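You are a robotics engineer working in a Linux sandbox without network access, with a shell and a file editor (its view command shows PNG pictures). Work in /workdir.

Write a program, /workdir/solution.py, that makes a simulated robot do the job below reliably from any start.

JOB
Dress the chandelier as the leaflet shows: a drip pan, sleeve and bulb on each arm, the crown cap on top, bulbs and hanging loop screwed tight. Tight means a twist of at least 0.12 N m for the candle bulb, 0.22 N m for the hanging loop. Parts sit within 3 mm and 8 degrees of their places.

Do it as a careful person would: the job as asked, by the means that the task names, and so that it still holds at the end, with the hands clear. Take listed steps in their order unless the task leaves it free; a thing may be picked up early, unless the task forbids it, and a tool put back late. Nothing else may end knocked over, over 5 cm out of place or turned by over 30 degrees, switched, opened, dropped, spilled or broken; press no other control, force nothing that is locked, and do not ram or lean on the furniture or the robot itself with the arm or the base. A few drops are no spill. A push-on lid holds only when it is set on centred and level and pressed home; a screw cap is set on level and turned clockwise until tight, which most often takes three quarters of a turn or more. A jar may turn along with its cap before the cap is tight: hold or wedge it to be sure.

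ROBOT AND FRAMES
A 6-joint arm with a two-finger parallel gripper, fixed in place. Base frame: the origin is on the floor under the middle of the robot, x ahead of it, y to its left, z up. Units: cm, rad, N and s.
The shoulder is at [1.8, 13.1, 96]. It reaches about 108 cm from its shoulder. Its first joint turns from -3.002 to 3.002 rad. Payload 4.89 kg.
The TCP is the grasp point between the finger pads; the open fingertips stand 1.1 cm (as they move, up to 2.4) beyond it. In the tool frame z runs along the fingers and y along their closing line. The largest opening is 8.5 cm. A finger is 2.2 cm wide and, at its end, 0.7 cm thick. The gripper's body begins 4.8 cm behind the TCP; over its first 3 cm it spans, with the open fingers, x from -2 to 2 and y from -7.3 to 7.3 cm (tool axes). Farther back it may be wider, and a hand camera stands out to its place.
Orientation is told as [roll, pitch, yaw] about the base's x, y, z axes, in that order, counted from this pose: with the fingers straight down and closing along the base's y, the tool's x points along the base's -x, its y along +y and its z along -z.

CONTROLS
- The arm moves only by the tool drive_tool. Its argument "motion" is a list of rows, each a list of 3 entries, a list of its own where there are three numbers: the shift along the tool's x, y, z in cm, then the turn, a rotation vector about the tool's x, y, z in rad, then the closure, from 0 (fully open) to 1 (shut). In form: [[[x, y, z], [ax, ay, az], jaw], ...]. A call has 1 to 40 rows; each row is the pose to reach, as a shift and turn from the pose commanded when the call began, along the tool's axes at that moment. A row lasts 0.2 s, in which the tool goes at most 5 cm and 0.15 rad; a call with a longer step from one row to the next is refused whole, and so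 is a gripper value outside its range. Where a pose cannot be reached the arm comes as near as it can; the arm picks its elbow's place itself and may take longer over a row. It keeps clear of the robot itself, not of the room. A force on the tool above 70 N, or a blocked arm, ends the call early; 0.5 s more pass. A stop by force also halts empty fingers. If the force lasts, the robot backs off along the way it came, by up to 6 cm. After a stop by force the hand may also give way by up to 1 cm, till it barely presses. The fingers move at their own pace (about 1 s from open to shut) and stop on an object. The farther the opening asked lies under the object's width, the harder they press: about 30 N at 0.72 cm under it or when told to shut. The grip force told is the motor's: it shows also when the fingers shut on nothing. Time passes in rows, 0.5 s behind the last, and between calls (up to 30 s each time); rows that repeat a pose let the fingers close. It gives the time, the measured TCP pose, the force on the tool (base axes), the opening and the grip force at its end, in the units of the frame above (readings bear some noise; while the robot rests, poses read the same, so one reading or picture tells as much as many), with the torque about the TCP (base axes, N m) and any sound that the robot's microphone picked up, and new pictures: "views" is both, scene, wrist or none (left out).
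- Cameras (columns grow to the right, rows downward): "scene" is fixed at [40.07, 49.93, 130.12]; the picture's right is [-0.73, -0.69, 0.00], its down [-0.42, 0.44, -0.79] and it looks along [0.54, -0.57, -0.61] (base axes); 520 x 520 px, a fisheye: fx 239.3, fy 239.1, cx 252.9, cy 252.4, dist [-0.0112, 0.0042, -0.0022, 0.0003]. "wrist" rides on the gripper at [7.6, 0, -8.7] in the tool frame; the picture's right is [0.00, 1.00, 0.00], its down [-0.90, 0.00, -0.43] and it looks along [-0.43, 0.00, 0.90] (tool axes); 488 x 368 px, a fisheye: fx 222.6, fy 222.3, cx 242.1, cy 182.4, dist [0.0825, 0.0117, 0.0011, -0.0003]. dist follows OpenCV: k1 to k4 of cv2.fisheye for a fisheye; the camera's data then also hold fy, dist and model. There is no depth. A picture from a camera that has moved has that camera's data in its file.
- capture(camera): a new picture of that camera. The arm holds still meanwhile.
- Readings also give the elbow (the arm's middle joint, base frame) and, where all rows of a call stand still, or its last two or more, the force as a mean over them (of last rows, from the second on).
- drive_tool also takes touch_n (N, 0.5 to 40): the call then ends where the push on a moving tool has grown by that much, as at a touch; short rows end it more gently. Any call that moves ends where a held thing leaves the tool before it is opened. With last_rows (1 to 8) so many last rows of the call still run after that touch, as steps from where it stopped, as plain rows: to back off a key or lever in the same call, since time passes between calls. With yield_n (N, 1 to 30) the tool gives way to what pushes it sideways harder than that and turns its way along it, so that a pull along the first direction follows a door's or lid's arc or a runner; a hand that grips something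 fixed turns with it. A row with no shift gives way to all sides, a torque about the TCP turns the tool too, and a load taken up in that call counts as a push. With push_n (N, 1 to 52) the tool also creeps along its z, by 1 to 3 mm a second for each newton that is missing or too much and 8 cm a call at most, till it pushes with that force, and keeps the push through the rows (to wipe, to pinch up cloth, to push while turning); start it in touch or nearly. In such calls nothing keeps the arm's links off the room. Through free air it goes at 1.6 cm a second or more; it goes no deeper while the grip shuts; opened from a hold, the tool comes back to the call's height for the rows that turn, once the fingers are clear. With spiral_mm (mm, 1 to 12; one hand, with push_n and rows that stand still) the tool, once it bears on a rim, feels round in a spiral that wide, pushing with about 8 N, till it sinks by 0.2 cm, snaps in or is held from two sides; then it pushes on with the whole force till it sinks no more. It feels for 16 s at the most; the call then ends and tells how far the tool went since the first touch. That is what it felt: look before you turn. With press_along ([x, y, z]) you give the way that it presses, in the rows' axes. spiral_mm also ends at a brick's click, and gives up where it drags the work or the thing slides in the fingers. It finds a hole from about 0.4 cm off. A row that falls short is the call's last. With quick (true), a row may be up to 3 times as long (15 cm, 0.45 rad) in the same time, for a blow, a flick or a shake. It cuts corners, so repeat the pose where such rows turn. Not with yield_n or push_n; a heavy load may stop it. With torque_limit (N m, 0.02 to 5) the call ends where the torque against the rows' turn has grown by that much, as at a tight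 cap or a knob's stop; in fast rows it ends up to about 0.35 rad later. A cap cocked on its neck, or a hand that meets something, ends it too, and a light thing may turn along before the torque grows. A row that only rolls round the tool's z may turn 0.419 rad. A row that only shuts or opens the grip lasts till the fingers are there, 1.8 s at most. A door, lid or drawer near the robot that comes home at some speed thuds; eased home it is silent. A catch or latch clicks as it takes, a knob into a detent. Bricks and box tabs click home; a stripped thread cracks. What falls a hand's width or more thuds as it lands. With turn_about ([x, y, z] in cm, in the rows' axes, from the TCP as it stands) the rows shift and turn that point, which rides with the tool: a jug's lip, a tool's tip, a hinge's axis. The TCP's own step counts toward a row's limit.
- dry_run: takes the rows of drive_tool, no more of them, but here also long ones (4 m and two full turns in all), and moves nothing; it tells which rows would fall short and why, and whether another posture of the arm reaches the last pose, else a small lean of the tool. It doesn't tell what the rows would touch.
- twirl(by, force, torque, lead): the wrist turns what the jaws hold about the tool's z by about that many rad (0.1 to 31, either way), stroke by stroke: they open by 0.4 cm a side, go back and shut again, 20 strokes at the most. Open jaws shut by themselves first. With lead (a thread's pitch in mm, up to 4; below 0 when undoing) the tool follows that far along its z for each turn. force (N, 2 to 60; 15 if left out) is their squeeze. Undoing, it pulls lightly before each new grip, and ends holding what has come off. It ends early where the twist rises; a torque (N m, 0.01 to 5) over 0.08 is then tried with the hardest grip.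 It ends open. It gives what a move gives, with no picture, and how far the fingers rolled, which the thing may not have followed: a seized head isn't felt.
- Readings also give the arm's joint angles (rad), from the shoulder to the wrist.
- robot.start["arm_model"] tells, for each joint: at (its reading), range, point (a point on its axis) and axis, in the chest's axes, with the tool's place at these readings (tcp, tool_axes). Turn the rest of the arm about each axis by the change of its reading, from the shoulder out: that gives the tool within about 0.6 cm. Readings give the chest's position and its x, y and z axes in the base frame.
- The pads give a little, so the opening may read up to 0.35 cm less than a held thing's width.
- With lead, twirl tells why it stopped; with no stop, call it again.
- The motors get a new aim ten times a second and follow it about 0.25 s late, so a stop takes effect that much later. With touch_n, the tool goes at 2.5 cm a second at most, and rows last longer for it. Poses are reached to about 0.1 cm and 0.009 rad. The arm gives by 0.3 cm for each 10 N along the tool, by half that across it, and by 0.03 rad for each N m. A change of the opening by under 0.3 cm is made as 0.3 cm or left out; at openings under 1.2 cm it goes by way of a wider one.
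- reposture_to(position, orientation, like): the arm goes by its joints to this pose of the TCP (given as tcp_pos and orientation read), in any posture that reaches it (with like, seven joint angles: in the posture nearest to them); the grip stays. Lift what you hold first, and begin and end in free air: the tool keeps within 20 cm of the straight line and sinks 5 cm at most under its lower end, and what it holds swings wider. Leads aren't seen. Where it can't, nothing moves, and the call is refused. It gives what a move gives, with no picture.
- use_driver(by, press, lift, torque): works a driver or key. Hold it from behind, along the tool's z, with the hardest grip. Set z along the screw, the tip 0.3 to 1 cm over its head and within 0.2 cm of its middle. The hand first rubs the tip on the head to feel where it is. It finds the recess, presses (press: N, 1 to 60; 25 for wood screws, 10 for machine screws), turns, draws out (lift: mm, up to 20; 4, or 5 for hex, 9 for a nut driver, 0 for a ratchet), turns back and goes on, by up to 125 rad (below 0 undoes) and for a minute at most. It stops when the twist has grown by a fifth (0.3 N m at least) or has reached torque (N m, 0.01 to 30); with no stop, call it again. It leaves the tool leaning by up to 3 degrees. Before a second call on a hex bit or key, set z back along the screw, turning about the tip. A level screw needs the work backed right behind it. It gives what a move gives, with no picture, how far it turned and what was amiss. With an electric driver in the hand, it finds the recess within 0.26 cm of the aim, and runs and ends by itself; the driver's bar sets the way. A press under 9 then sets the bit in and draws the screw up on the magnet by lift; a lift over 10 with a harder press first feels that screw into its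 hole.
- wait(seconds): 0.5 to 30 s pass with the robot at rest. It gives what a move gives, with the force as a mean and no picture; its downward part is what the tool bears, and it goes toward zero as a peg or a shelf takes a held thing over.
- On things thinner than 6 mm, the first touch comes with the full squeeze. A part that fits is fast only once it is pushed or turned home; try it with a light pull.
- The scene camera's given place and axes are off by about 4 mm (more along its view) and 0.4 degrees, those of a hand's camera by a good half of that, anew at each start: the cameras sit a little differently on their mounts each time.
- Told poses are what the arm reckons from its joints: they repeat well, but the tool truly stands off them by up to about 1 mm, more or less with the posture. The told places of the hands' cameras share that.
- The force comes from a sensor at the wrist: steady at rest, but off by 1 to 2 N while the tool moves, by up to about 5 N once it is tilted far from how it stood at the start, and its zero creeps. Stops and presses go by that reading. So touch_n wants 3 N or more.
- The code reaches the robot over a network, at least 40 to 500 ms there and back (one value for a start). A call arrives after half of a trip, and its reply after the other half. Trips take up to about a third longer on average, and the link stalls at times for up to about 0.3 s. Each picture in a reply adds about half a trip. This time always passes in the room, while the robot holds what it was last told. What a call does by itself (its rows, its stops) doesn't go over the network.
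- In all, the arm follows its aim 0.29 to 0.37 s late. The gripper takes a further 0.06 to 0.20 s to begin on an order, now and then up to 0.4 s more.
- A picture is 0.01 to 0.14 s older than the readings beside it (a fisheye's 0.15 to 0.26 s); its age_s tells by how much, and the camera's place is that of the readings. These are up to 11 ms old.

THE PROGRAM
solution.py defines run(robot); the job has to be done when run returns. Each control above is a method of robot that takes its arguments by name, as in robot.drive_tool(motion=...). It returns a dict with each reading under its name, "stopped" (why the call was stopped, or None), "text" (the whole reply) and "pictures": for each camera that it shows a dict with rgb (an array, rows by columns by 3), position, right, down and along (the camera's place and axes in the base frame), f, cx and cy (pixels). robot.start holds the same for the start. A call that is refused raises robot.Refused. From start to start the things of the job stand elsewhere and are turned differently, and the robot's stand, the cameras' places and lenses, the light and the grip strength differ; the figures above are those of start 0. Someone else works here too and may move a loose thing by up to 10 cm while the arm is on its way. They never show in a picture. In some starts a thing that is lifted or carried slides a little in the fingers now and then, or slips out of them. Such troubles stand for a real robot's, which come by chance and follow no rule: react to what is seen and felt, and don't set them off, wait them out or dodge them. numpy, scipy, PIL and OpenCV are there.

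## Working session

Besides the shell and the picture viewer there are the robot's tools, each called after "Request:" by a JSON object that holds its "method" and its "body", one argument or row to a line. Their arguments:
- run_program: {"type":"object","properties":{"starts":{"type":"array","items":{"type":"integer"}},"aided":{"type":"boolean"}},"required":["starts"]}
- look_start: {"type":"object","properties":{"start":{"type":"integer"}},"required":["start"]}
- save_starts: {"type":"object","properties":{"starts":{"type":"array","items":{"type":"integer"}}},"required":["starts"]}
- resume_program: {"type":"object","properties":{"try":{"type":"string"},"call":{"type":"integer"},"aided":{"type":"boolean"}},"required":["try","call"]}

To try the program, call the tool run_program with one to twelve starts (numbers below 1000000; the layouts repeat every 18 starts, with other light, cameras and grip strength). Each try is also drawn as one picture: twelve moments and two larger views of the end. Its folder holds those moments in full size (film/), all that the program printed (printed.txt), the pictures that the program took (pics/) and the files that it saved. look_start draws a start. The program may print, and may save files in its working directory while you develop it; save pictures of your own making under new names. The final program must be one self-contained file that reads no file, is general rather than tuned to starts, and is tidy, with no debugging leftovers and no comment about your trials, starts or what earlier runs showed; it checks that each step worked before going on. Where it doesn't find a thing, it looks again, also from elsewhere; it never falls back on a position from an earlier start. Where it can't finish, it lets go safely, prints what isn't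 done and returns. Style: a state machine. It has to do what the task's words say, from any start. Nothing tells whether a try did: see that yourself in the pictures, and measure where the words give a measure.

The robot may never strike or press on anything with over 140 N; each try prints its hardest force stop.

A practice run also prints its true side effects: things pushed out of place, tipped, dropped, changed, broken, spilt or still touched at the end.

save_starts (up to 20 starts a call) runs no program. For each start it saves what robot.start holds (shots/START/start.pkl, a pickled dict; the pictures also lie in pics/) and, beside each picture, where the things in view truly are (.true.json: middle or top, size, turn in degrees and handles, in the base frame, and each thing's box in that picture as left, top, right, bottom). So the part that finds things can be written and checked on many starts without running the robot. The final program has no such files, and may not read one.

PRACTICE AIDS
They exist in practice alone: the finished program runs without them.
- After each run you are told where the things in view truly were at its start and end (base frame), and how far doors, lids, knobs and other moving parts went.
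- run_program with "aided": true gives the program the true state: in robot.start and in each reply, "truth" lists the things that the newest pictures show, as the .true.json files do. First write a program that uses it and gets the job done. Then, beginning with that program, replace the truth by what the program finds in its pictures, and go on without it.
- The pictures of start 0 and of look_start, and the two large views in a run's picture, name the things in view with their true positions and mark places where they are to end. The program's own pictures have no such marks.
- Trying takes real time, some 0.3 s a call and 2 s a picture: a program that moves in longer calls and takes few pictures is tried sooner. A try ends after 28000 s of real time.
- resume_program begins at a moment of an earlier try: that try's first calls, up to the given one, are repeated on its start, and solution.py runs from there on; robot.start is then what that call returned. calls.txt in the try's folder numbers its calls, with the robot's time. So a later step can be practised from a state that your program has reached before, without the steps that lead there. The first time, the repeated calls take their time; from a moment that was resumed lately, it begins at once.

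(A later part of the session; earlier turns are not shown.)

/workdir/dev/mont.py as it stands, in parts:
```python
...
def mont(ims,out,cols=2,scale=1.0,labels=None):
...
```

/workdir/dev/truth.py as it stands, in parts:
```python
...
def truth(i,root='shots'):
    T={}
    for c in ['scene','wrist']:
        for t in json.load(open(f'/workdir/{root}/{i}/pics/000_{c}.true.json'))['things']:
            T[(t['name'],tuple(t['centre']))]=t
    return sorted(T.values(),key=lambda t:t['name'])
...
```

Request:
{"method": "run_program", "body": {
  "starts": [0,1,2,3,4,5,6,7,8]
}}

```text
start 0: the program ran to its end; ended at 55 s after 26 calls; force stops 0; side effects: none; picture: runs/014_start0/film.png
truly, at the start (base frame, cm): drip pan middle [74.1, 38.4, 74.8], turned 22.0 degrees; candle sleeve middle [65.7, 52.6, 77.5], turned 155.0 degrees; drip pan middle [61.1, 44.3, 74.8], turned 63.0 degrees; candle sleeve middle [64.7, 33.7, 77.5], turned 41.0 degrees; drip pan middle [72.0, 17.9, 74.8], turned -120.0 degrees; candle sleeve middle [59.8, 7.2, 77.5], turned 122.0 degrees; drip pan middle [50.2, 2.8, 74.8], turned -33.0 degrees; candle sleeve middle [79.3, 46.2, 77.5], turned 66.0 degrees; crown cap middle [57.9, -41.5, 74.7], turned -30.0 degrees; candle bulb middle [82.3, -11.0, 75.7], turned 140.0 degrees; candle bulb middle [51.7, -18.1, 75.7], turned 154.0 degrees; candle bulb middle [77.1, -8.8, 75.7], turned 31.0 degrees; candle bulb middle [87.5, 2.5, 75.7], turned 97.0 degrees; hanging loop middle [73.5, -39.2, 75.0], turned -5.0 degrees
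truly, at the end (base frame, cm): drip pan middle [74.1, 38.4, 74.8], turned 22.0 degrees; candle sleeve middle [65.7, 52.6, 77.5], turned 155.0 degrees; drip pan middle [61.1, 44.3, 74.8], turned 63.0 degrees; candle sleeve middle [64.7, 33.7, 77.5], turned 41.0 degrees; drip pan middle [72.0, 17.9, 74.8], turned -120.0 degrees; candle sleeve middle [59.8, 7.2, 77.5], turned 122.0 degrees; drip pan middle [50.2, 2.8, 74.8], turned -33.0 degrees; candle sleeve middle [79.3, 46.2, 77.5], turned 66.0 degrees; crown cap middle [57.9, -41.5, 74.7], turned -30.0 degrees; candle bulb middle [82.3, -11.0, 75.7], turned 140.0 degrees; candle bulb middle [51.7, -18.1, 75.7], turned 154.0 degrees; candle bulb middle [77.1, -8.8, 75.7], turned 31.0 degrees; candle bulb middle [87.5, 2.5, 75.7], turned 97.0 degrees; hanging loop middle [73.5, -39.2, 75.0], turned -5.0 degrees; knob backplate middle [65.0, 83.5, 74.4], turned -90.0 degrees
13 ['stopped', 'text', 'taken', 'pictures']

start 1: the program ran to its end; ended at 45 s after 26 calls; force stops 0; side effects: none; picture: runs/014_start1/film.png
truly, at the start (base frame, cm): drip pan middle [89.8, -12.5, 74.8], turned -174.0 degrees; candle sleeve middle [88.2, -4.1, 77.5], turned -40.0 degrees; drip pan middle [63.7, -14.8, 74.8], turned -127.0 degrees; candle sleeve middle [64.4, -0.5, 77.5], turned -115.0 degrees; drip pan middle [78.8, 1.1, 74.8], turned -28.0 degrees; candle sleeve middle [66.3, -22.7, 77.5], turned -162.0 degrees; drip pan middle [39.2, -58.2, 74.8], turned 102.0 degrees; candle sleeve middle [50.2, -18.1, 77.5], turned 10.0 degrees; crown cap middle [58.9, -70.2, 74.7], turned -17.0 degrees; candle bulb middle [52.8, -24.8, 75.7], turned 120.0 degrees; candle bulb middle [66.2,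 -43.4, 75.7], turned -1.0 degrees; candle bulb middle [43.8, -66.3, 75.7], turned -160.0 degrees; candle bulb middle [23.0, -45.2, 75.7], turned 162.0 degrees; hanging loop middle [49.5, -40.1, 75.0], turned 146.0 degrees
truly, at the end (base frame, cm): drip pan middle [89.8, -12.5, 74.8], turned -174.0 degrees; candle sleeve middle [88.2, -4.1, 77.5], turned -40.0 degrees; drip pan middle [63.7, -14.8, 74.8], turned -127.0 degrees; candle sleeve middle [64.4, -0.5, 77.5], turned -115.0 degrees; drip pan middle [78.8, 1.1, 74.8], turned -28.0 degrees; candle sleeve middle [66.3, -22.7, 77.5], turned -162.0 degrees; drip pan middle [39.2, -58.2, 74.8], turned 102.0 degrees; candle sleeve middle [50.2, -18.1, 77.5], turned 10.0 degrees; crown cap middle [58.9, -70.2, 74.7], turned -17.0 degrees; candle bulb middle [52.8, -24.8, 75.7], turned 120.0 degrees; candle bulb middle [66.2, -43.4, 75.7], turned -1.0 degrees; candle bulb middle [43.8, -66.3, 75.7], turned -160.0 degrees; hanging loop middle [49.5, -40.1, 75.0], turned 146.0 degrees
13 ['stopped', 'text', 'taken', 'pictures']

start 2: the program ran to its end; ended at 54 s after 26 calls; force stops 0; side effects: none; picture: runs/014_start2/film.png
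truly, at the start (base frame, cm): drip pan middle [79.5, 15.4, 74.8], turned -10.0 degrees; candle sleeve middle [69.4, -5.3, 77.5], turned -115.0 degrees; drip pan middle [71.9, -14.0, 74.8], turned -77.0 degrees; candle sleeve middle [85.1, -19.7, 77.5], turned 162.0 degrees; drip pan middle [95.8, 4.2, 74.8], turned -98.0 degrees; candle sleeve middle [93.3, 12.1, 77.5], turned 30.0 degrees; drip pan middle [23.0, -33.8, 74.8], turned 136.0 degrees; candle sleeve middle [58.3, -7.3, 77.5], turned -37.0 degrees; crown cap middle [36.0, -44.2, 74.7], turned 5.0 degrees; candle bulb middle [57.6, -32.0, 75.7], turned -32.0 degrees; candle bulb middle [75.0, -27.6, 75.7], turned 37.0 degrees; candle bulb middle [28.5, -40.1, 75.7], turned -86.0 degrees; candle bulb middle [66.7, -29.2, 75.7], turned 144.0 degrees; hanging loop middle [52.8, -57.5, 75.0], turned -22.0 degrees
truly, at the end (base frame, cm): drip pan middle [79.5, 15.4, 74.8], turned -10.0 degrees; candle sleeve middle [69.4, -5.3, 77.5], turned -115.0 degrees; drip pan middle [71.9, -14.0, 74.8], turned -77.0 degrees; candle sleeve middle [85.1, -19.7, 77.5], turned 162.0 degrees; drip pan middle [95.8, 4.2, 74.8], turned -98.0 degrees; candle sleeve middle [93.3, 12.1, 77.5], turned 30.0 degrees; drip pan middle [23.0, -33.8, 74.8], turned 136.0 degrees; candle sleeve middle [58.3, -7.3, 77.5], turned -37.0 degrees; crown cap middle [36.0, -44.2, 74.7], turned 5.0 degrees; candle bulb middle [57.6, -32.0, 75.7], turned -32.0 degrees; candle bulb middle [75.0, -27.6, 75.7], turned 37.0 degrees; candle bulb middle [28.5, -40.1, 75.7], turned -86.0 degrees; candle bulb middle [66.7, -29.2, 75.7], turned 144.0 degrees; hanging loop middle [52.8, -57.5, 75.0], turned -22.0 degrees; cedar block middle [-7.1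, -66.5, 75.1], turned -125.0 degrees; soap middle [-0.7, -72.8, 75.0], turned -150.0 degrees
13 ['stopped', 'text', 'taken', 'pictures']

start 3: the program ran to its end; ended at 43 s after 24 calls; force stops 0; side effects: none; picture: runs/014_start3/film.png
truly, at the start (base frame, cm): drip pan middle [71.4, 65.3, 74.8], turned 129.0 degrees; candle sleeve middle [57.0, 38.5, 75.1], turned 131.0 degrees; drip pan middle [82.0, 53.6, 74.8], turned -129.0 degrees; candle sleeve middle [51.7, 42.0, 77.5], turned 160.0 degrees; drip pan middle [61.0, 58.5, 74.8], turned -149.0 degrees; candle sleeve middle [55.0, 68.0, 77.5], turned 79.0 degrees; drip pan middle [60.9, -16.8, 74.8], turned 18.0 degrees; candle sleeve middle [81.6, 43.5, 78.7], turned 172.0 degrees; crown cap middle [68.8, 16.2, 74.7], turned -115.0 degrees; candle bulb middle [80.2, 23.0, 75.7], turned -53.0 degrees; candle bulb middle [89.4, 21.2, 75.7], turned -177.0 degrees; candle bulb middle [60.9, -6.0, 75.7], turned 50.0 degrees; candle bulb middle [55.3, 10.1, 75.7], turned -26.0 degrees; hanging loop middle [90.7, 6.1, 75.0], turned 157.0 degrees
truly, at the end (base frame, cm): drip pan middle [71.4, 65.3, 74.8], turned 129.0 degrees; candle sleeve middle [57.0, 38.5, 75.1], turned 131.0 degrees; drip pan middle [82.0, 53.6, 74.8], turned -129.0 degrees; candle sleeve middle [51.7, 42.0, 77.5], turned 160.0 degrees; drip pan middle [61.0, 58.5, 74.8], turned -149.0 degrees; candle sleeve middle [55.0, 68.0, 77.5], turned 79.0 degrees; drip pan middle [60.9, -16.8, 74.8], turned 18.0 degrees; candle sleeve middle [81.6, 43.5, 78.7], turned 172.0 degrees; crown cap middle [68.8, 16.2, 74.7], turned -115.0 degrees; candle bulb middle [80.2, 23.0, 75.7], turned -53.0 degrees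; candle bulb middle [89.4, 21.2, 75.7], turned -177.0 degrees; candle bulb middle [60.9, -6.0, 75.7], turned 50.0 degrees; candle bulb middle [55.3, 10.1, 75.7], turned -26.0 degrees; hanging loop middle [90.7, 6.1, 75.0], turned 157.0 degrees
12 ['stopped', 'text', 'taken', 'pictures']

start 4: the program ran to its end; ended at 61 s after 26 calls; force stops 0; side effects: none; picture: runs/014_start4/film.png
truly, at the start (base frame, cm): drip pan middle [90.7, -14.5, 74.8], turned -131.0 degrees; candle sleeve middle [69.9, -37.8, 77.5], turned -82.0 degrees; drip pan middle [87.0, 5.7, 74.8], turned 175.0 degrees; candle sleeve middle [78.2, -6.1, 77.5], turned 166.0 degrees; drip pan middle [50.5, -25.5, 74.8], turned 61.0 degrees; candle sleeve middle [63.6, -1.9, 77.5], turned -62.0 degrees; drip pan middle [24.9, -60.5, 74.8], turned -14.0 degrees; candle sleeve middle [65.9, -21.1, 77.5], turned 122.0 degrees; crown cap middle [60.2, -61.6, 74.7], turned -130.0 degrees; candle bulb middle [36.5, -27.4, 75.7], turned 73.0 degrees; candle bulb middle [39.7, -58.6, 75.7], turned -112.0 degrees; candle bulb middle [45.5, -18.2, 75.7], turned -121.0 degrees; candle bulb middle [42.2, -36.7, 75.7], turned -13.0 degrees; hanging loop middle [54.5, -42.5, 75.0], turned -138.0 degrees
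truly, at the end (base frame, cm): drip pan middle [90.7, -14.5, 74.8], turned -131.0 degrees; candle sleeve middle [69.9, -37.8, 77.5], turned -82.0 degrees; drip pan middle [87.0, 5.7, 74.8], turned 175.0 degrees; candle sleeve middle [78.2, -6.1, 77.5], turned 166.0 degrees; drip pan middle [50.5, -25.5, 74.8], turned 61.0 degrees; candle sleeve middle [63.6, -1.9, 77.5], turned -62.0 degrees; drip pan middle [24.9, -60.5, 74.8], turned -14.0 degrees; candle sleeve middle [65.9, -21.1, 77.5], turned 122.0 degrees; crown cap middle [60.2, -61.6, 74.7], turned -130.0 degrees; candle bulb middle [36.5, -27.4, 75.7], turned 73.0 degrees; candle bulb middle [39.7, -58.6, 75.7], turned -112.0 degrees; candle bulb middle [45.5, -18.2, 75.7], turned -121.0 degrees; candle bulb middle [42.2, -36.7, 75.7], turned -13.0 degrees; hanging loop middle [54.5, -42.5, 75.0], turned -138.0 degrees
13 ['stopped', 'text', 'taken', 'pictures']

start 5: the program ran to its end; ended at 39 s after 22 calls; force stops 0; side effects: none; picture: runs/014_start5/film.png
truly, at the start (base frame, cm): drip pan middle [34.1, 14.7, 74.8], turned 159.0 degrees; candle sleeve middle [70.5, 14.4, 77.5], turned -76.0 degrees; drip pan middle [45.6, 28.1, 74.8], turned -52.0 degrees; candle sleeve middle [73.6, 6.8, 75.1], turned -59.0 degrees; drip pan middle [48.6, -3.0, 74.8], turned 100.0 degrees; candle sleeve middle [60.1, -12.6, 77.5], turned -51.0 degrees; drip pan middle [61.2, -21.4, 74.8], turned 49.0 degrees; candle sleeve middle [63.7, 6.9, 77.5], turned 139.0 degrees; crown cap middle [82.3, 5.0, 74.7], turned 45.0 degrees; candle bulb middle [77.3, -8.7, 75.7], turned 111.0 degrees; candle bulb middle [96.9, -24.3, 75.7], turned -38.0 degrees; candle bulb middle [95.0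, -36.3, 75.7], turned 154.0 degrees; candle bulb middle [61.2, 3.7, 75.7], turned 101.0 degrees; hanging loop middle [81.5, -28.6, 75.0], turned -15.0 degrees
truly, at the end (base frame, cm): drip pan middle [34.1, 14.7, 74.8], turned 159.0 degrees; candle sleeve middle [70.5, 14.4, 77.5], turned -76.0 degrees; drip pan middle [45.6, 28.1, 74.8], turned -52.0 degrees; candle sleeve middle [73.6, 6.8, 75.1], turned -59.0 degrees; drip pan middle [48.6, -3.0, 74.8], turned 100.0 degrees; candle sleeve middle [60.1, -12.6, 77.5], turned -51.0 degrees; drip pan middle [61.2, -21.4, 74.8], turned 49.0 degrees; candle sleeve middle [63.7, 6.9, 77.5], turned 139.0 degrees; crown cap middle [82.3, 5.0, 74.7], turned 45.0 degrees; candle bulb middle [77.3, -8.7, 75.7], turned 111.0 degrees; candle bulb middle [96.9, -24.3, 75.7], turned -38.0 degrees; candle bulb middle [95.0, -36.3, 75.7], turned 154.0 degrees; candle bulb middle [61.2, 3.7, 75.7], turned 101.0 degrees; hanging loop middle [81.5, -28.6, 75.0], turned -15.0 degrees; bulb block middle [79.4, -17.5, 75.3], turned -47.0 degrees
11 ['stopped', 'text', 'taken', 'pictures']

start 6: the program ran to its end; ended at 39 s after 20 calls; force stops 0; side effects: none; picture: runs/014_start6/film.png
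truly, at the start (base frame, cm): drip pan middle [85.2, -21.0, 74.8], turned 108.0 degrees; candle sleeve middle [75.0, -37.1, 77.5], turned -13.0 degrees; drip pan middle [97.9, -24.0, 74.8], turned 130.0 degrees; candle sleeve middle [81.7, -29.4, 77.5], turned 49.0 degrees; drip pan middle [57.0, -39.6, 74.8], turned -92.0 degrees; candle sleeve middle [86.2, -32.5, 77.5], turned 37.0 degrees; drip pan middle [39.2, -70.4, 74.8], turned 20.0 degrees; candle sleeve middle [80.3, -8.9, 77.5], turned -105.0 degrees; crown cap middle [59.4, -58.4, 74.7], turned -132.0 degrees; candle bulb middle [34.9, -60.4, 75.7], turned -158.0 degrees; candle bulb middle [45.0, -75.9, 75.7], turned -167.0 degrees; candle bulb middle [44.2, -41.2, 75.7], turned 128.0 degrees; candle bulb middle [51.7, -83.1, 75.7], turned -122.0 degrees; hanging loop middle [69.6, -62.5, 75.0], turned -91.0 degrees
truly, at the end (base frame, cm): drip pan middle [85.2, -21.0, 74.8], turned 108.0 degrees; candle sleeve middle [75.0, -37.1, 77.5], turned -13.0 degrees; drip pan middle [97.9, -24.0, 74.8], turned 130.0 degrees; candle sleeve middle [81.7, -29.4, 77.5], turned 49.0 degrees; drip pan middle [57.0, -39.6, 74.8], turned -92.0 degrees; candle sleeve middle [86.2, -32.5, 77.5], turned 37.0 degrees; drip pan middle [39.2, -70.4, 74.8], turned 20.0 degrees; candle sleeve middle [80.3, -8.9, 77.5], turned -105.0 degrees; crown cap middle [59.4, -58.4, 74.7], turned -132.0 degrees; candle bulb middle [34.9, -60.4, 75.7], turned -158.0 degrees; candle bulb middle [45.0, -75.9, 75.7], turned -167.0 degrees; candle bulb middle [44.2, -41.2, 75.7], turned 128.0 degrees; candle bulb middle [51.7, -83.1, 75.7], turned -122.0 degrees; hanging loop middle [69.6, -62.5, 75.0], turned -91.0 degrees
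10 ['stopped', 'text', 'taken', 'pictures']

start 7: the program ran to its end; ended at 36 s after 20 calls; force stops 0; side effects: none; picture: runs/014_start7/film.png
truly, at the start (base frame, cm): drip pan middle [85.1, -2.3, 74.8], turned -46.0 degrees; candle sleeve middle [74.1, -11.2, 77.5], turned 57.0 degrees; drip pan middle [67.4, -25.8, 74.8], turned 57.0 degrees; candle sleeve middle [46.2, -34.3, 77.5], turned -63.0 degrees; drip pan middle [91.4, -25.4, 74.8], turned 118.0 degrees; candle sleeve middle [60.8, -54.5, 77.5], turned -146.0 degrees; drip pan middle [68.3, -72.5, 74.8], turned 129.0 degrees; candle sleeve middle [75.7, -56.2, 77.5], turned 65.0 degrees; crown cap middle [71.6, -60.1, 74.7], turned -45.0 degrees; candle bulb middle [32.5, -67.0, 75.7], turned 176.0 degrees; candle bulb middle [26.1, -63.0, 75.7], turned -168.0 degrees; candle bulb middle [75.0, -48.3, 75.7], turned 9.0 degrees; candle bulb middle [82.2, -49.8, 75.7], turned 12.0 degrees; hanging loop middle [45.9, -81.5, 75.0], turned -162.0 degrees
truly, at the end (base frame, cm): drip pan middle [85.1, -2.3, 74.8], turned -46.0 degrees; candle sleeve middle [74.1, -11.2, 77.5], turned 57.0 degrees; drip pan middle [67.4, -25.8, 74.8], turned 57.0 degrees; candle sleeve middle [46.2, -34.3, 77.5], turned -63.0 degrees; drip pan middle [91.4, -25.4, 74.8], turned 118.0 degrees; candle sleeve middle [60.8, -54.5, 77.5], turned -146.0 degrees; drip pan middle [68.3, -72.5, 74.8], turned 129.0 degrees; candle sleeve middle [75.7, -56.2, 77.5], turned 65.0 degrees; crown cap middle [71.6, -60.1, 74.7], turned -45.0 degrees; candle bulb middle [32.5, -67.0, 75.7], turned 176.0 degrees; candle bulb middle [26.1, -63.0, 75.7], turned -168.0 degrees; candle bulb middle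 [75.0, -48.3, 75.7], turned 9.0 degrees; candle bulb middle [82.2, -49.8, 75.7], turned 12.0 degrees; hanging loop middle [45.9, -81.5, 75.0], turned -162.0 degrees; peg board middle [78.8, -25.8, 75.3], turned -135.0 degrees
10 ['stopped', 'text', 'taken', 'pictures']

start 8: the program ran to its end; ended at 42 s after 24 calls; force stops 0; side effects: none; picture: runs/014_start8/film.png
truly, at the start (base frame, cm): drip pan middle [90.7, 4.6, 74.8], turned -19.0 degrees; candle sleeve middle [84.8, -26.0, 77.5], turned -151.0 degrees; drip pan middle [72.5, -23.8, 74.8], turned -31.0 degrees; candle sleeve middle [55.9, -16.3, 77.5], turned 157.0 degrees; drip pan middle [77.0, -0.5, 74.8], turned 59.0 degrees; candle sleeve middle [56.1, -32.5, 77.5], turned 87.0 degrees; drip pan middle [41.5, -22.9, 74.8], turned 5.0 degrees; candle sleeve middle [62.7, 3.2, 77.5], turned -72.0 degrees; crown cap middle [28.9, -56.1, 74.7], turned 117.0 degrees; candle bulb middle [57.9, -38.0, 75.7], turned -18.0 degrees; candle bulb middle [47.8, -31.9, 75.7], turned 53.0 degrees; candle bulb middle [42.4, -54.2, 75.7], turned -113.0 degrees; candle bulb middle [21.6, -46.5, 75.7], turned -168.0 degrees; hanging loop middle [67.5, -31.9, 75.0], turned 153.0 degrees
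truly, at the end (base frame, cm): drip pan middle [90.7, 4.6, 74.8], turned -19.0 degrees; candle sleeve middle [84.8, -26.0, 77.5], turned -151.0 degrees; drip pan middle [72.5, -23.8, 74.8], turned -31.0 degrees; candle sleeve middle [55.9, -16.3, 77.5], turned 157.0 degrees; drip pan middle [77.0, -0.5, 74.8], turned 59.0 degrees; candle sleeve middle [56.1, -32.5, 77.5], turned 87.0 degrees; drip pan middle [41.5, -22.9, 74.8], turned 5.0 degrees; candle sleeve middle [62.7, 3.2, 77.5], turned -72.0 degrees; crown cap middle [28.9, -56.1, 74.7], turned 117.0 degrees; candle bulb middle [57.9, -38.0, 75.7], turned -18.0 degrees; candle bulb middle [47.8, -31.9, 75.7], turned 53.0 degrees; candle bulb middle [42.4, -54.2, 75.7], turned -113.0 degrees; candle bulb middle [21.6, -46.5, 75.7], turned -168.0 degrees; hanging loop middle [67.5, -31.9, 75.0], turned 153.0 degrees; peg board middle [73.3, -8.6, 75.3], turned -136.0 degrees
12 ['stopped', 'text', 'taken', 'pictures']
```

Request:
{"method": "run_program", "body": {
  "starts": [9,10,11,12,13,14,15,16,17]
}}

```text
start 9: the program ran to its end; ended at 48 s after 26 calls; force stops 0; side effects: none; picture: runs/015_start9/film.png
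truly, at the start (base frame, cm): drip pan middle [22.6, 61.4, 74.8], turned 40.0 degrees; candle sleeve middle [21.3, 48.3, 77.5], turned 66.0 degrees; drip pan middle [10.9, 70.1, 74.8], turned 176.0 degrees; candle sleeve middle [15.1, 75.6, 77.5], turned -38.0 degrees; drip pan middle [33.5, 73.0, 74.8], turned -145.0 degrees; candle sleeve middle [42.4, 55.2, 77.5], turned -9.0 degrees; drip pan middle [71.3, 15.5, 74.8], turned 0.0 degrees; candle sleeve middle [36.7, 53.4, 77.5], turned -26.0 degrees; crown cap middle [45.0, 38.0, 74.7], turned -50.0 degrees; candle bulb middle [86.5, 34.7, 75.7], turned 98.0 degrees; candle bulb middle [65.6, 6.9, 75.7], turned -109.0 degrees; candle bulb middle [50.5, 27.2, 75.7], turned 54.0 degrees; candle bulb middle [62.9, 58.0, 75.7], turned -171.0 degrees; hanging loop middle [75.4, 54.1, 75.0], turned 25.0 degrees
truly, at the end (base frame, cm): drip pan middle [22.6, 61.4, 74.8], turned 40.0 degrees; candle sleeve middle [21.3, 48.3, 77.5], turned 66.0 degrees; drip pan middle [10.9, 70.1, 74.8], turned 176.0 degrees; candle sleeve middle [15.1, 75.6, 77.5], turned -38.0 degrees; drip pan middle [33.5, 73.0, 74.8], turned -145.0 degrees; candle sleeve middle [42.4, 55.2, 77.5], turned -9.0 degrees; drip pan middle [71.3, 15.5, 74.8], turned 0.0 degrees; candle sleeve middle [36.7, 53.4, 77.5], turned -26.0 degrees; crown cap middle [45.0, 38.0, 74.7], turned -50.0 degrees; candle bulb middle [86.5, 34.7, 75.7], turned 98.0 degrees; candle bulb middle [65.6, 6.9, 75.7], turned -109.0 degrees; candle bulb middle [50.5, 27.2, 75.7], turned 54.0 degrees; candle bulb middle [62.9, 58.0, 75.7], turned -171.0 degrees; hanging loop middle [75.4, 54.1, 75.0], turned 25.0 degrees; knob backplate middle [-6.0, 97.9, 74.4],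 turned -45.0 degrees; cabinet knob middle [-0.7, 103.2, 75.5], turned -45.0 degrees
13 ['stopped', 'text', 'taken', 'pictures']

start 10: the program ran to its end; ended at 34 s after 20 calls; force stops 0; side effects: none; picture: runs/015_start10/film.png
truly, at the start (base frame, cm): drip pan middle [49.1, -9.9, 74.8], turned 44.0 degrees; candle sleeve middle [71.1, -8.4, 77.5], turned 159.0 degrees; drip pan middle [69.5, 1.0, 74.8], turned 41.0 degrees; candle sleeve middle [52.2, -17.0, 75.1], turned -84.0 degrees; drip pan middle [74.4, -15.7, 74.8], turned -92.0 degrees; candle sleeve middle [63.4, -6.6, 75.1], turned -44.0 degrees; drip pan middle [12.2, -50.6, 74.8], turned -149.0 degrees; candle sleeve middle [59.8, -1.1, 77.5], turned -158.0 degrees; crown cap middle [51.2, -69.0, 74.7], turned -55.0 degrees; candle bulb middle [30.8, -27.0, 75.7], turned -167.0 degrees; candle bulb middle [38.3, -22.0, 75.7], turned -122.0 degrees; candle bulb middle [27.7, -72.0, 75.7], turned 138.0 degrees; candle bulb middle [22.7, -67.3, 75.7], turned -140.0 degrees; hanging loop middle [44.1, -48.9, 75.0], turned -82.0 degrees
truly, at the end (base frame, cm): drip pan middle [49.1, -9.9, 74.8], turned 44.0 degrees; candle sleeve middle [71.1, -8.4, 77.5], turned 159.0 degrees; drip pan middle [69.5, 1.0, 74.8], turned 41.0 degrees; candle sleeve middle [52.2, -17.0, 75.1], turned -84.0 degrees; drip pan middle [74.4, -15.7, 74.8], turned -92.0 degrees; candle sleeve middle [63.4, -6.6, 75.1], turned -44.0 degrees; drip pan middle [12.2, -50.6, 74.8], turned -149.0 degrees; candle sleeve middle [59.8, -1.1, 77.5], turned -158.0 degrees; crown cap middle [51.2, -69.0, 74.7], turned -55.0 degrees; candle bulb middle [30.8, -27.0, 75.7], turned -167.0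 degrees; candle bulb middle [38.3, -22.0, 75.7], turned -122.0 degrees; candle bulb middle [27.7, -72.0, 75.7], turned 138.0 degrees; candle bulb middle [22.7, -67.3, 75.7], turned -140.0 degrees; hanging loop middle [44.1, -48.9, 75.0], turned -82.0 degrees; bulb block middle [32.2, -51.3, 75.3], turned -135.0 degrees
10 ['stopped', 'text', 'taken', 'pictures']

start 11: the program ran to its end; ended at 52 s after 28 calls; force stops 0; side effects: none; picture: runs/015_start11/film.png
truly, at the start (base frame, cm): drip pan middle [45.4, -2.1, 74.8], turned 32.0 degrees; candle sleeve middle [43.1, 17.0, 77.5], turned -74.0 degrees; drip pan middle [49.3, 31.5, 74.8], turned 3.0 degrees; candle sleeve middle [60.1, -2.2, 77.5], turned 21.0 degrees; drip pan middle [50.1, 20.9, 74.8], turned 80.0 degrees; candle sleeve middle [52.9, -17.6, 77.5], turned 10.0 degrees; drip pan middle [80.4, -22.0, 74.8], turned 155.0 degrees; candle sleeve middle [66.5, 29.0, 77.5], turned 140.0 degrees; crown cap middle [64.2, -54.7, 74.7], turned 27.0 degrees; candle bulb middle [52.1, -56.7, 75.7], turned -126.0 degrees; candle bulb middle [77.6, -50.2, 75.7], turned 101.0 degrees; candle bulb middle [64.2, -6.0, 75.7], turned 60.0 degrees; candle bulb middle [52.2, -48.9, 75.7], turned -146.0 degrees; hanging loop middle [80.9, -39.0, 75.0], turned 45.0 degrees
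truly, at the end (base frame, cm): drip pan middle [45.4, -2.1, 74.8], turned 32.0 degrees; candle sleeve middle [43.1, 17.0, 77.5], turned -74.0 degrees; drip pan middle [49.3, 31.5, 74.8], turned 3.0 degrees; candle sleeve middle [60.1, -2.2, 77.5], turned 21.0 degrees; drip pan middle [50.1, 20.9, 74.8], turned 80.0 degrees; candle sleeve middle [52.9, -17.6, 77.5], turned 10.0 degrees; drip pan middle [80.4, -22.0, 74.8], turned 155.0 degrees; candle sleeve middle [66.5, 29.0, 77.5], turned 140.0 degrees; crown cap middle [64.2, -54.7, 74.7], turned 27.0 degrees; candle bulb middle [52.1, -56.7, 75.7], turned -126.0 degrees; candle bulb middle [77.6, -50.2, 75.7], turned 101.0 degrees; candle bulb middle [64.2, -6.0, 75.7], turned 60.0 degrees; candle bulb middle [52.2, -48.9, 75.7], turned -146.0 degrees; hanging loop middle [80.9, -39.0, 75.0], turned 45.0 degrees
14 ['stopped', 'text', 'taken', 'pictures']

start 12: the program ran to its end; ended at 49 s after 22 calls; force stops 0; side effects: none; picture: runs/015_start12/film.png
truly, at the start (base frame, cm): drip pan middle [65.7, -57.1, 74.8], turned -95.0 degrees; candle sleeve middle [81.8, -54.6, 78.7], turned -72.0 degrees; drip pan middle [92.8, -35.7, 74.8], turned 94.0 degrees; candle sleeve middle [81.3, -26.0, 77.5], turned 166.0 degrees; drip pan middle [92.7, -58.1, 74.8], turned 125.0 degrees; candle sleeve middle [96.6, -27.8, 77.5], turned -137.0 degrees; drip pan middle [47.2, -44.1, 74.8], turned 8.0 degrees; candle sleeve middle [74.4, -31.5, 77.5], turned -169.0 degrees; crown cap middle [56.5, -35.8, 74.7], turned -68.0 degrees; candle bulb middle [23.5, -50.4, 75.7], turned -88.0 degrees; candle bulb middle [70.3, -43.5, 75.7], turned 76.0 degrees; candle bulb middle [39.5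, -33.6, 75.7], turned -7.0 degrees; candle bulb middle [49.5, -63.3, 75.7], turned 153.0 degrees; hanging loop middle [25.0, -40.5, 75.0], turned 20.0 degrees
truly, at the end (base frame, cm): drip pan middle [65.7, -57.1, 74.8], turned -95.0 degrees; candle sleeve middle [81.8, -54.6, 78.7], turned -72.0 degrees; drip pan middle [92.8, -35.7, 74.8], turned 94.0 degrees; candle sleeve middle [81.3, -26.0, 77.5], turned 166.0 degrees; drip pan middle [92.7, -58.1, 74.8], turned 125.0 degrees; candle sleeve middle [96.6, -27.8, 77.5], turned -137.0 degrees; drip pan middle [47.2, -44.1, 74.8], turned 8.0 degrees; candle sleeve middle [74.4, -31.5, 77.5], turned -169.0 degrees; crown cap middle [56.5, -35.8, 74.7], turned -68.0 degrees; candle bulb middle [23.5, -50.4, 75.7], turned -88.0 degrees; candle bulb middle [70.3, -43.5, 75.7], turned 76.0 degrees; candle bulb middle [39.5, -33.6, 75.7], turned -7.0 degrees; candle bulb middle [49.5, -63.3, 75.7], turned 153.0 degrees; hanging loop middle [25.0, -40.5, 75.0], turned 20.0 degrees
11 ['stopped', 'text', 'taken', 'pictures']

start 13: the program ran to its end; ended at 44 s after 22 calls; force stops 0; side effects: none; picture: runs/015_start13/film.png
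truly, at the start (base frame, cm): drip pan middle [61.4, 44.5, 74.8], turned 41.0 degrees; candle sleeve middle [64.9, 22.2, 77.5], turned -18.0 degrees; drip pan middle [82.8, 41.3, 74.8], turned 151.0 degrees; candle sleeve middle [81.9, 11.6, 77.5], turned -167.0 degrees; drip pan middle [75.1, 49.9, 74.8], turned 95.0 degrees; candle sleeve middle [58.6, 33.8, 77.5], turned 71.0 degrees; drip pan middle [80.6, -39.5, 74.8], turned 158.0 degrees; candle sleeve middle [66.7, 13.8, 77.5], turned -77.0 degrees; crown cap middle [79.8, -13.8, 74.7], turned 124.0 degrees; candle bulb middle [63.3, -11.4, 75.7], turned 120.0 degrees; candle bulb middle [69.3, -41.1, 75.7], turned -156.0 degrees; candle bulb middle [98.0, -35.8, 75.7], turned 128.0 degrees; candle bulb middle [64.7, 0.1, 75.7], turned 157.0 degrees; hanging loop middle [90.6, -5.5, 75.0], turned 50.0 degrees
truly, at the end (base frame, cm): drip pan middle [61.4, 44.5, 74.8], turned 41.0 degrees; candle sleeve middle [64.9, 22.2, 77.5], turned -18.0 degrees; drip pan middle [82.8, 41.3, 74.8], turned 151.0 degrees; candle sleeve middle [81.9, 11.6, 77.5], turned -167.0 degrees; drip pan middle [75.1, 49.9, 74.8], turned 95.0 degrees; candle sleeve middle [58.6, 33.8, 77.5], turned 71.0 degrees; drip pan middle [80.6, -39.5, 74.8], turned 158.0 degrees; candle sleeve middle [66.7, 13.8, 77.5], turned -77.0 degrees; crown cap middle [79.8, -13.8, 74.7], turned 124.0 degrees; candle bulb middle [63.3, -11.4, 75.7], turned 120.0 degrees; candle bulb middle [69.3, -41.1, 75.7], turned -156.0 degrees; candle bulb middle [98.0, -35.8, 75.7], turned 128.0 degrees; candle bulb middle [64.7, 0.1, 75.7], turned 157.0 degrees; hanging loop middle [90.6, -5.5, 75.0], turned 50.0 degrees; knob backplate middle [70.0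, 78.5, 74.4], turned -90.0 degrees
11 ['stopped', 'text', 'taken', 'pictures']

start 14: the program ran to its end; ended at 29 s after 14 calls; force stops 0; side effects: none; picture: runs/015_start14/film.png
truly, at the start (base frame, cm): drip pan middle [76.5, 14.6, 74.8], turned -111.0 degrees; candle sleeve middle [78.1, 3.0, 78.7], turned -136.0 degrees; drip pan middle [90.6, 20.7, 74.8], turned 123.0 degrees; candle sleeve middle [96.0, -6.0, 77.5], turned -53.0 degrees; drip pan middle [85.0, -5.9, 74.8], turned 176.0 degrees; candle sleeve middle [92.4, -19.0, 78.3], turned -27.0 degrees; drip pan middle [68.4, -57.4, 74.8], turned -167.0 degrees; candle sleeve middle [83.0, -12.1, 77.5], turned 7.0 degrees; crown cap middle [70.0, -31.1, 74.7], turned -44.0 degrees; candle bulb middle [84.2, -36.1, 75.7], turned 79.0 degrees; candle bulb middle [94.2, -34.5, 75.7], turned -43.0 degrees; candle bulb middle [76.5, -26.1, 75.7], turned 138.0 degrees; candle bulb middle [77.7, -15.6, 75.7], turned 130.0 degrees; hanging loop middle [85.9, -54.8, 75.0], turned 78.0 degrees
truly, at the end (base frame, cm): drip pan middle [76.5, 14.6, 74.8], turned -111.0 degrees; candle sleeve middle [78.1, 3.0, 78.7], turned -136.0 degrees; drip pan middle [90.6, 20.7, 74.8], turned 123.0 degrees; candle sleeve middle [96.0, -6.0, 77.5], turned -53.0 degrees; drip pan middle [85.0, -5.9, 74.8], turned 176.0 degrees; candle sleeve middle [92.4, -19.0, 78.3], turned -27.0 degrees; drip pan middle [68.4, -57.4, 74.8], turned -167.0 degrees; candle sleeve middle [83.0, -12.1, 77.5], turned 7.0 degrees; crown cap middle [70.0, -31.1, 74.7], turned -44.0 degrees; candle bulb middle [84.2, -36.1, 75.7], turned 79.0 degrees; candle bulb middle [94.2, -34.5, 75.7], turned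 -43.0 degrees; candle bulb middle [76.5, -26.1, 75.7], turned 138.0 degrees; candle bulb middle [77.7, -15.6, 75.7], turned 130.0 degrees; hanging loop middle [85.9, -54.8, 75.0], turned 78.0 degrees; peg board middle [79.0, 3.8, 75.3], turned -83.0 degrees
7 ['stopped', 'text', 'taken', 'pictures']

start 15: the program ran to its end; ended at 35 s after 20 calls; force stops 0; side effects: none; picture: runs/015_start15/film.png
truly, at the start (base frame, cm): drip pan middle [39.2, 2.4, 74.8], turned -153.0 degrees; candle sleeve middle [42.1, -21.7, 77.5], turned -25.0 degrees; drip pan middle [52.1, -4.9, 74.8], turned -134.0 degrees; candle sleeve middle [60.6, -9.1, 77.5], turned 151.0 degrees; drip pan middle [40.3, -9.3, 74.8], turned 155.0 degrees; candle sleeve middle [49.9, -32.5, 77.5], turned -26.0 degrees; drip pan middle [59.6, -63.5, 74.8], turned 67.0 degrees; candle sleeve middle [61.0, -30.1, 78.7], turned 163.0 degrees; crown cap middle [50.4, -64.7, 74.7], turned 150.0 degrees; candle bulb middle [67.4, -50.4, 75.7], turned -132.0 degrees; candle bulb middle [74.0, -50.2, 75.7], turned 148.0 degrees; candle bulb middle [43.7, -77.9, 75.7], turned -29.0 degrees; candle bulb middle [41.0, -57.7, 75.7], turned -87.0 degrees; hanging loop middle [48.2, -56.4, 75.0], turned -111.0 degrees
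truly, at the end (base frame, cm): drip pan middle [39.2, 2.4, 74.8], turned -153.0 degrees; candle sleeve middle [42.1, -21.7, 77.5], turned -25.0 degrees; drip pan middle [52.1, -4.9, 74.8], turned -134.0 degrees; candle sleeve middle [60.6, -9.1, 77.5], turned 151.0 degrees; drip pan middle [40.3, -9.3, 74.8], turned 155.0 degrees; candle sleeve middle [49.9, -32.5, 77.5], turned -26.0 degrees; drip pan middle [59.6, -63.5, 74.8], turned 67.0 degrees; candle sleeve middle [61.0, -30.1, 78.7], turned 163.0 degrees; crown cap middle [50.4, -64.7, 74.7], turned 150.0 degrees; candle bulb middle [67.4, -50.4, 75.7], turned -132.0 degrees; candle bulb middle [74.0, -50.2, 75.7], turned 148.0 degrees; candle bulb middle [43.7, -77.9, 75.7], turned -29.0 degrees; candle bulb middle [41.0, -57.7, 75.7], turned -87.0 degrees; hanging loop middle [48.2, -56.4, 75.0], turned -111.0 degrees; peg board middle [54.0, -27.5, 75.3], turned -90.0 degrees; chandelier leaflet middle [84.0, -13.6, 87.3], turned -88.0 degrees
10 ['stopped', 'text', 'taken', 'pictures']

start 16: the program ran to its end; ended at 47 s after 26 calls; force stops 0; side effects: none; picture: runs/015_start16/film.png
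truly, at the start (base frame, cm): drip pan middle [80.9, -5.5, 74.8], turned 150.0 degrees; candle sleeve middle [75.8, -26.3, 77.5], turned 107.0 degrees; drip pan middle [93.1, -1.8, 74.8], turned 20.0 degrees; candle sleeve middle [49.8, -30.1, 77.5], turned 59.0 degrees; drip pan middle [64.2, -24.3, 74.8], turned 128.0 degrees; candle sleeve middle [51.2, -22.6, 77.5], turned 104.0 degrees; drip pan middle [52.8, -50.7, 74.8], turned 116.0 degrees; candle sleeve middle [68.4, -29.6, 77.5], turned 77.0 degrees; crown cap middle [41.5, -67.3, 74.7], turned 166.0 degrees; candle bulb middle [30.0, -62.3, 75.7], turned 152.0 degrees; candle bulb middle [65.2, -47.0, 75.7], turned -74.0 degrees; candle bulb middle [42.4, -38.8, 75.7], turned -75.0 degrees; candle bulb middle [68.5, -58.4, 75.7], turned 39.0 degrees; hanging loop middle [63.9, -66.1, 75.0], turned 95.0 degrees
truly, at the end (base frame, cm): drip pan middle [80.9, -5.5, 74.8], turned 150.0 degrees; candle sleeve middle [75.8, -26.3, 77.5], turned 107.0 degrees; drip pan middle [93.1, -1.8, 74.8], turned 20.0 degrees; candle sleeve middle [49.8, -30.1, 77.5], turned 59.0 degrees; drip pan middle [64.2, -24.3, 74.8], turned 128.0 degrees; candle sleeve middle [51.2, -22.6, 77.5], turned 104.0 degrees; drip pan middle [52.8, -50.7, 74.8], turned 116.0 degrees; candle sleeve middle [68.4, -29.6, 77.5], turned 77.0 degrees; crown cap middle [41.5, -67.3, 74.7], turned 166.0 degrees; candle bulb middle [30.0, -62.3, 75.7], turned 152.0 degrees; candle bulb middle [65.2, -47.0, 75.7], turned -74.0 degrees; candle bulb middle [42.4, -38.8, 75.7], turned -75.0 degrees; candle bulb middle [68.5, -58.4, 75.7], turned 39.0 degrees; hanging loop middle [63.9, -66.1, 75.0], turned 95.0 degrees; peg board middle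 [77.7, -21.8, 75.3], turned -127.0 degrees
13 ['stopped', 'text', 'taken', 'pictures']

start 17: the program ran to its end; ended at 64 s after 28 calls; force stops 0; side effects: none; picture: runs/015_start17/film.png
truly, at the start (base frame, cm): drip pan middle [70.2, -19.3, 74.8], turned 149.0 degrees; candle sleeve middle [48.8, -16.6, 77.5], turned -32.0 degrees; drip pan middle [80.7, -25.9, 74.8], turned -13.0 degrees; candle sleeve middle [36.1, -29.7, 77.5], turned 79.0 degrees; drip pan middle [58.7, -35.4, 74.8], turned -109.0 degrees; candle sleeve middle [48.6, -55.1, 77.5], turned -94.0 degrees; drip pan middle [13.9, -52.3, 74.8], turned 142.0 degrees; candle sleeve middle [65.2, -5.1, 77.5], turned 154.0 degrees; crown cap middle [31.7, -66.5, 74.7], turned -9.0 degrees; candle bulb middle [23.0, -76.7, 75.7], turned -61.0 degrees; candle bulb middle [39.5, -30.8, 75.7], turned -62.0 degrees; candle bulb middle [28.1, -37.7, 75.7], turned -118.0 degrees; candle bulb middle [47.2, -61.7, 75.7], turned 143.0 degrees; hanging loop middle [10.6, -60.3, 75.0], turned 105.0 degrees
truly, at the end (base frame, cm): drip pan middle [70.2, -19.3, 74.8], turned 149.0 degrees; candle sleeve middle [48.8, -16.6, 77.5], turned -32.0 degrees; drip pan middle [80.7, -25.9, 74.8], turned -13.0 degrees; candle sleeve middle [36.1, -29.7, 77.5], turned 79.0 degrees; drip pan middle [58.7, -35.4, 74.8], turned -109.0 degrees; candle sleeve middle [48.6, -55.1, 77.5], turned -94.0 degrees; drip pan middle [13.9, -52.3, 74.8], turned 142.0 degrees; candle sleeve middle [65.2, -5.1, 77.5], turned 154.0 degrees; crown cap middle [31.7, -66.5, 74.7], turned -9.0 degrees; candle bulb middle [23.0, -76.7, 75.7], turned -61.0 degrees; candle bulb middle [39.5, -30.8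, 75.7], turned -62.0 degrees; candle bulb middle [28.1, -37.7, 75.7], turned -118.0 degrees; candle bulb middle [47.2, -61.7, 75.7], turned 143.0 degrees; hanging loop middle [10.6, -60.3, 75.0], turned 105.0 degrees; cedar block middle [-17.7, -91.2, 75.1], turned -125.0 degrees; soap middle [-11.3, -97.6, 75.0], turned -150.0 degrees
14 ['stopped', 'text', 'taken', 'pictures']
```

```bash
cd /workdir; cat dev/truth.py dev/mont.py dev/shots.py; ls runs/014_start0; mkdir -p data; for i in $(seq 0 17); do d=$(ls -d runs/01[45]_start$i); cp $d/shots.pkl data/survey$i.pkl; done; du -sh data; cd dev; python3 -c "
from truth import truth
for i in range(18):
    t=truth(i); print(i,len(t)); 
print(truth(0))
"
```

```text
import json
def truth(i,root='shots'):
    T={}
    for c in ['scene','wrist']:
        for t in json.load(open(f'/workdir/{root}/{i}/pics/000_{c}.true.json'))['things']:
            T[(t['name'],tuple(t['centre']))]=t
    return sorted(T.values(),key=lambda t:t['name'])
if __name__=='__main__':
  for i in range(18):
    T=truth(i)
    print(i,len(T),' '.join(f"{t['name'].split()[1][:2]}({t['centre'][0]:.0f},{t['centre'][1]:.0f},{t['centre'][2]:.1f}|{t['tilt']})" for t in T))
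  print(set((t['name'],tuple(t['size'])) for i in range(18) for t in truth(i)))
import sys,cv2,numpy as np,glob
def mont(ims,out,cols=2,scale=1.0,labels=None):
    h=max(i.shape[0] for i in ims);w=max(i.shape[1] for i in ims)
    o=[]
    for k,i in enumerate(ims):
        if i.ndim==2:i=cv2.cvtColor(i,cv2.COLOR_GRAY2BGR)
        c=np.zeros((h,w,3),np.uint8);c[:i.shape[0],:i.shape[1]]=i
        if scale!=1:c=cv2.resize(c,None,fx=scale,fy=scale,interpolation=cv2.INTER_CUBIC if scale>1 else cv2.INTER_AREA)
        cv2.putText(c,str(labels[k] if labels else k),(3,16),0,.55,(0,255,255),1)
        o.append(c)
    while len(o)%cols:o.append(np.zeros_like(o[0]))
    cv2.imwrite(out,np.vstack([np.hstack(o[k:k+cols]) for k in range(0,len(o),cols)]))
if __name__=='__main__':
    fs=sys.argv[4:]
    mont([cv2.imread(f) for f in fs],sys.argv[1],int(sys.argv[2]),float(sys.argv[3]),[f.split('/')[-1][:-4] for f in fs])
import sys,glob;sys.path.insert(0,'/workdir/dev')
import pickle;from mont import mont
d=sys.argv[1] if '/' in sys.argv[1] else sorted(glob.glob('/workdir/runs/*'))[-1]
S=pickle.load(open(d+'/shots.pkl','rb'))
ks=eval(sys.argv[2]) if len(sys.argv)>2 else range(len(S))
mont([S[k]['rgb'][::-1,::-1,::-1][20:270,110:380].copy() for k in ks if k<len(S)],'/workdir/dev/m.png',6,1.15,[f"{k} {S[k]['tag']}" for k in ks if k<len(S)])
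calls.txt
film
film.png
pics
printed.txt
shots.pkl
solution.py
132M	data
0 14
1 14
2 14
3 14
4 14
5 14
6 14
7 14
8 14
9 14
10 14
11 14
12 14
13 14
14 14
15 14
16 14
17 14
[{'name': 'candle bulb', 'centre': [82.3, -11.0, 75.7], 'size': [3.5, 3.5, 9.7], 'yaw': 140.0, 'tilt': 90, 'foot_top_z': [74.0, 77.5]}, {'name': 'candle bulb', 'centre': [51.7, -18.1, 75.7], 'size': [3.5, 3.5, 9.7], 'yaw': 154.0, 'tilt': 90, 'foot_top_z': [73.7, 77.8], 'box': [71, 162, 101, 180]}, {'name': 'candle bulb', 'centre': [77.1, -8.8, 75.7], 'size': [3.5, 3.5, 9.7], 'yaw': 31.0, 'tilt': 90, 'foot_top_z': [74.0, 77.5]}, {'name': 'candle bulb', 'centre': [87.5, 2.5, 75.7], 'size': [3.5, 3.5, 9.7], 'yaw': 97.0, 'tilt': 90, 'foot_top_z': [74.0, 77.5], 'box': [166, 263, 185, 280]}, {'name': 'candle sleeve', 'centre': [65.7, 52.6, 77.5], 'size': [2.5, 2.5, 7.1], 'yaw': 155.0, 'tilt': 0, 'foot_top_z': [74.0, 81.1], 'box': [335, 209, 355, 231]}, {'name': 'candle sleeve', 'centre': [64.7, 33.7, 77.5], 'size': [2.5, 2.5, 7.1], 'yaw': 41.0, 'tilt': 0, 'foot_top_z': [74.0, 81.1], 'box': [271, 207, 284, 231]}, {'name': 'candle sleeve', 'centre': [59.8, 7.2, 77.5], 'size': [2.5, 2.5, 7.1], 'yaw': 122.0, 'tilt': 0, 'foot_top_z': [74.0, 81.1], 'box': [164, 192, 182, 215]}, {'name': 'candle sleeve', 'centre': [79.3, 46.2, 77.5], 'size': [2.5, 2.5, 7.1], 'yaw': 66.0, 'tilt': 0, 'foot_top_z': [74.0, 81.1], 'box': [307, 246, 323, 269]}, {'name': 'crown cap', 'centre': [57.9, -41.5, 74.7], 'size': [4.8, 4.8, 1.5], 'yaw': -30.0, 'tilt': 0, 'foot_top_z': [74.0, 75.5], 'box': [32, 181, 45, 196]}, {'name': 'drip pan', 'centre': [74.1, 38.4, 74.8], 'size': [5.6, 5.6, 1.6], 'yaw': 22.0, 'tilt': 0, 'foot_top_z': [74.0, 75.6], 'box': [279, 232, 299, 249]}, {'name': 'drip pan', 'centre': [61.1, 44.3, 74.8], 'size': [5.6, 5.6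, 1.6], 'yaw': 63.0, 'tilt': 0, 'foot_top_z': [74.0, 75.6], 'box': [305, 191, 326, 211]}, {'name': 'drip pan', 'centre': [72.0, 17.9, 74.8], 'size': [5.6, 5.6, 1.6], 'yaw': -120.0, 'tilt': 0, 'foot_top_z': [74.0, 75.6], 'box': [208, 227, 228, 244]}, {'name': 'drip pan', 'centre': [50.2, 2.8, 74.8], 'size': [5.6, 5.6, 1.6], 'yaw': -33.0, 'tilt': 0, 'foot_top_z': [74.0, 75.6], 'box': [143, 153, 166, 175]}, {'name': 'hanging loop', 'centre': [73.5, -39.2, 75.0], 'size': [4.4, 2.6, 6.0], 'yaw': -5.0, 'tilt': 103, 'foot_top_z': [73.0, 76.9], 'box': [53, 223, 67, 236]}]
```

```bash
cd /workdir/dev; cat > v1.py <<'E'
import sys,pickle
from mont import mont
i=int(sys.argv[1]);S=pickle.load(open(f'../data/survey{i}.pkl','rb'))
ks=eval(sys.argv[2]) if len(sys.argv)>2 else range(2,len(S))
mont([S[k]['rgb'][::-1,::-1,::-1].copy() for k in ks],'m.png',4,float(sys.argv[3]) if len(sys.argv)>3 else 1,[f"{k} {S[k]['tag']}" for k in ks])
E
python3 v1.py 7
```

```text
(no output)
```

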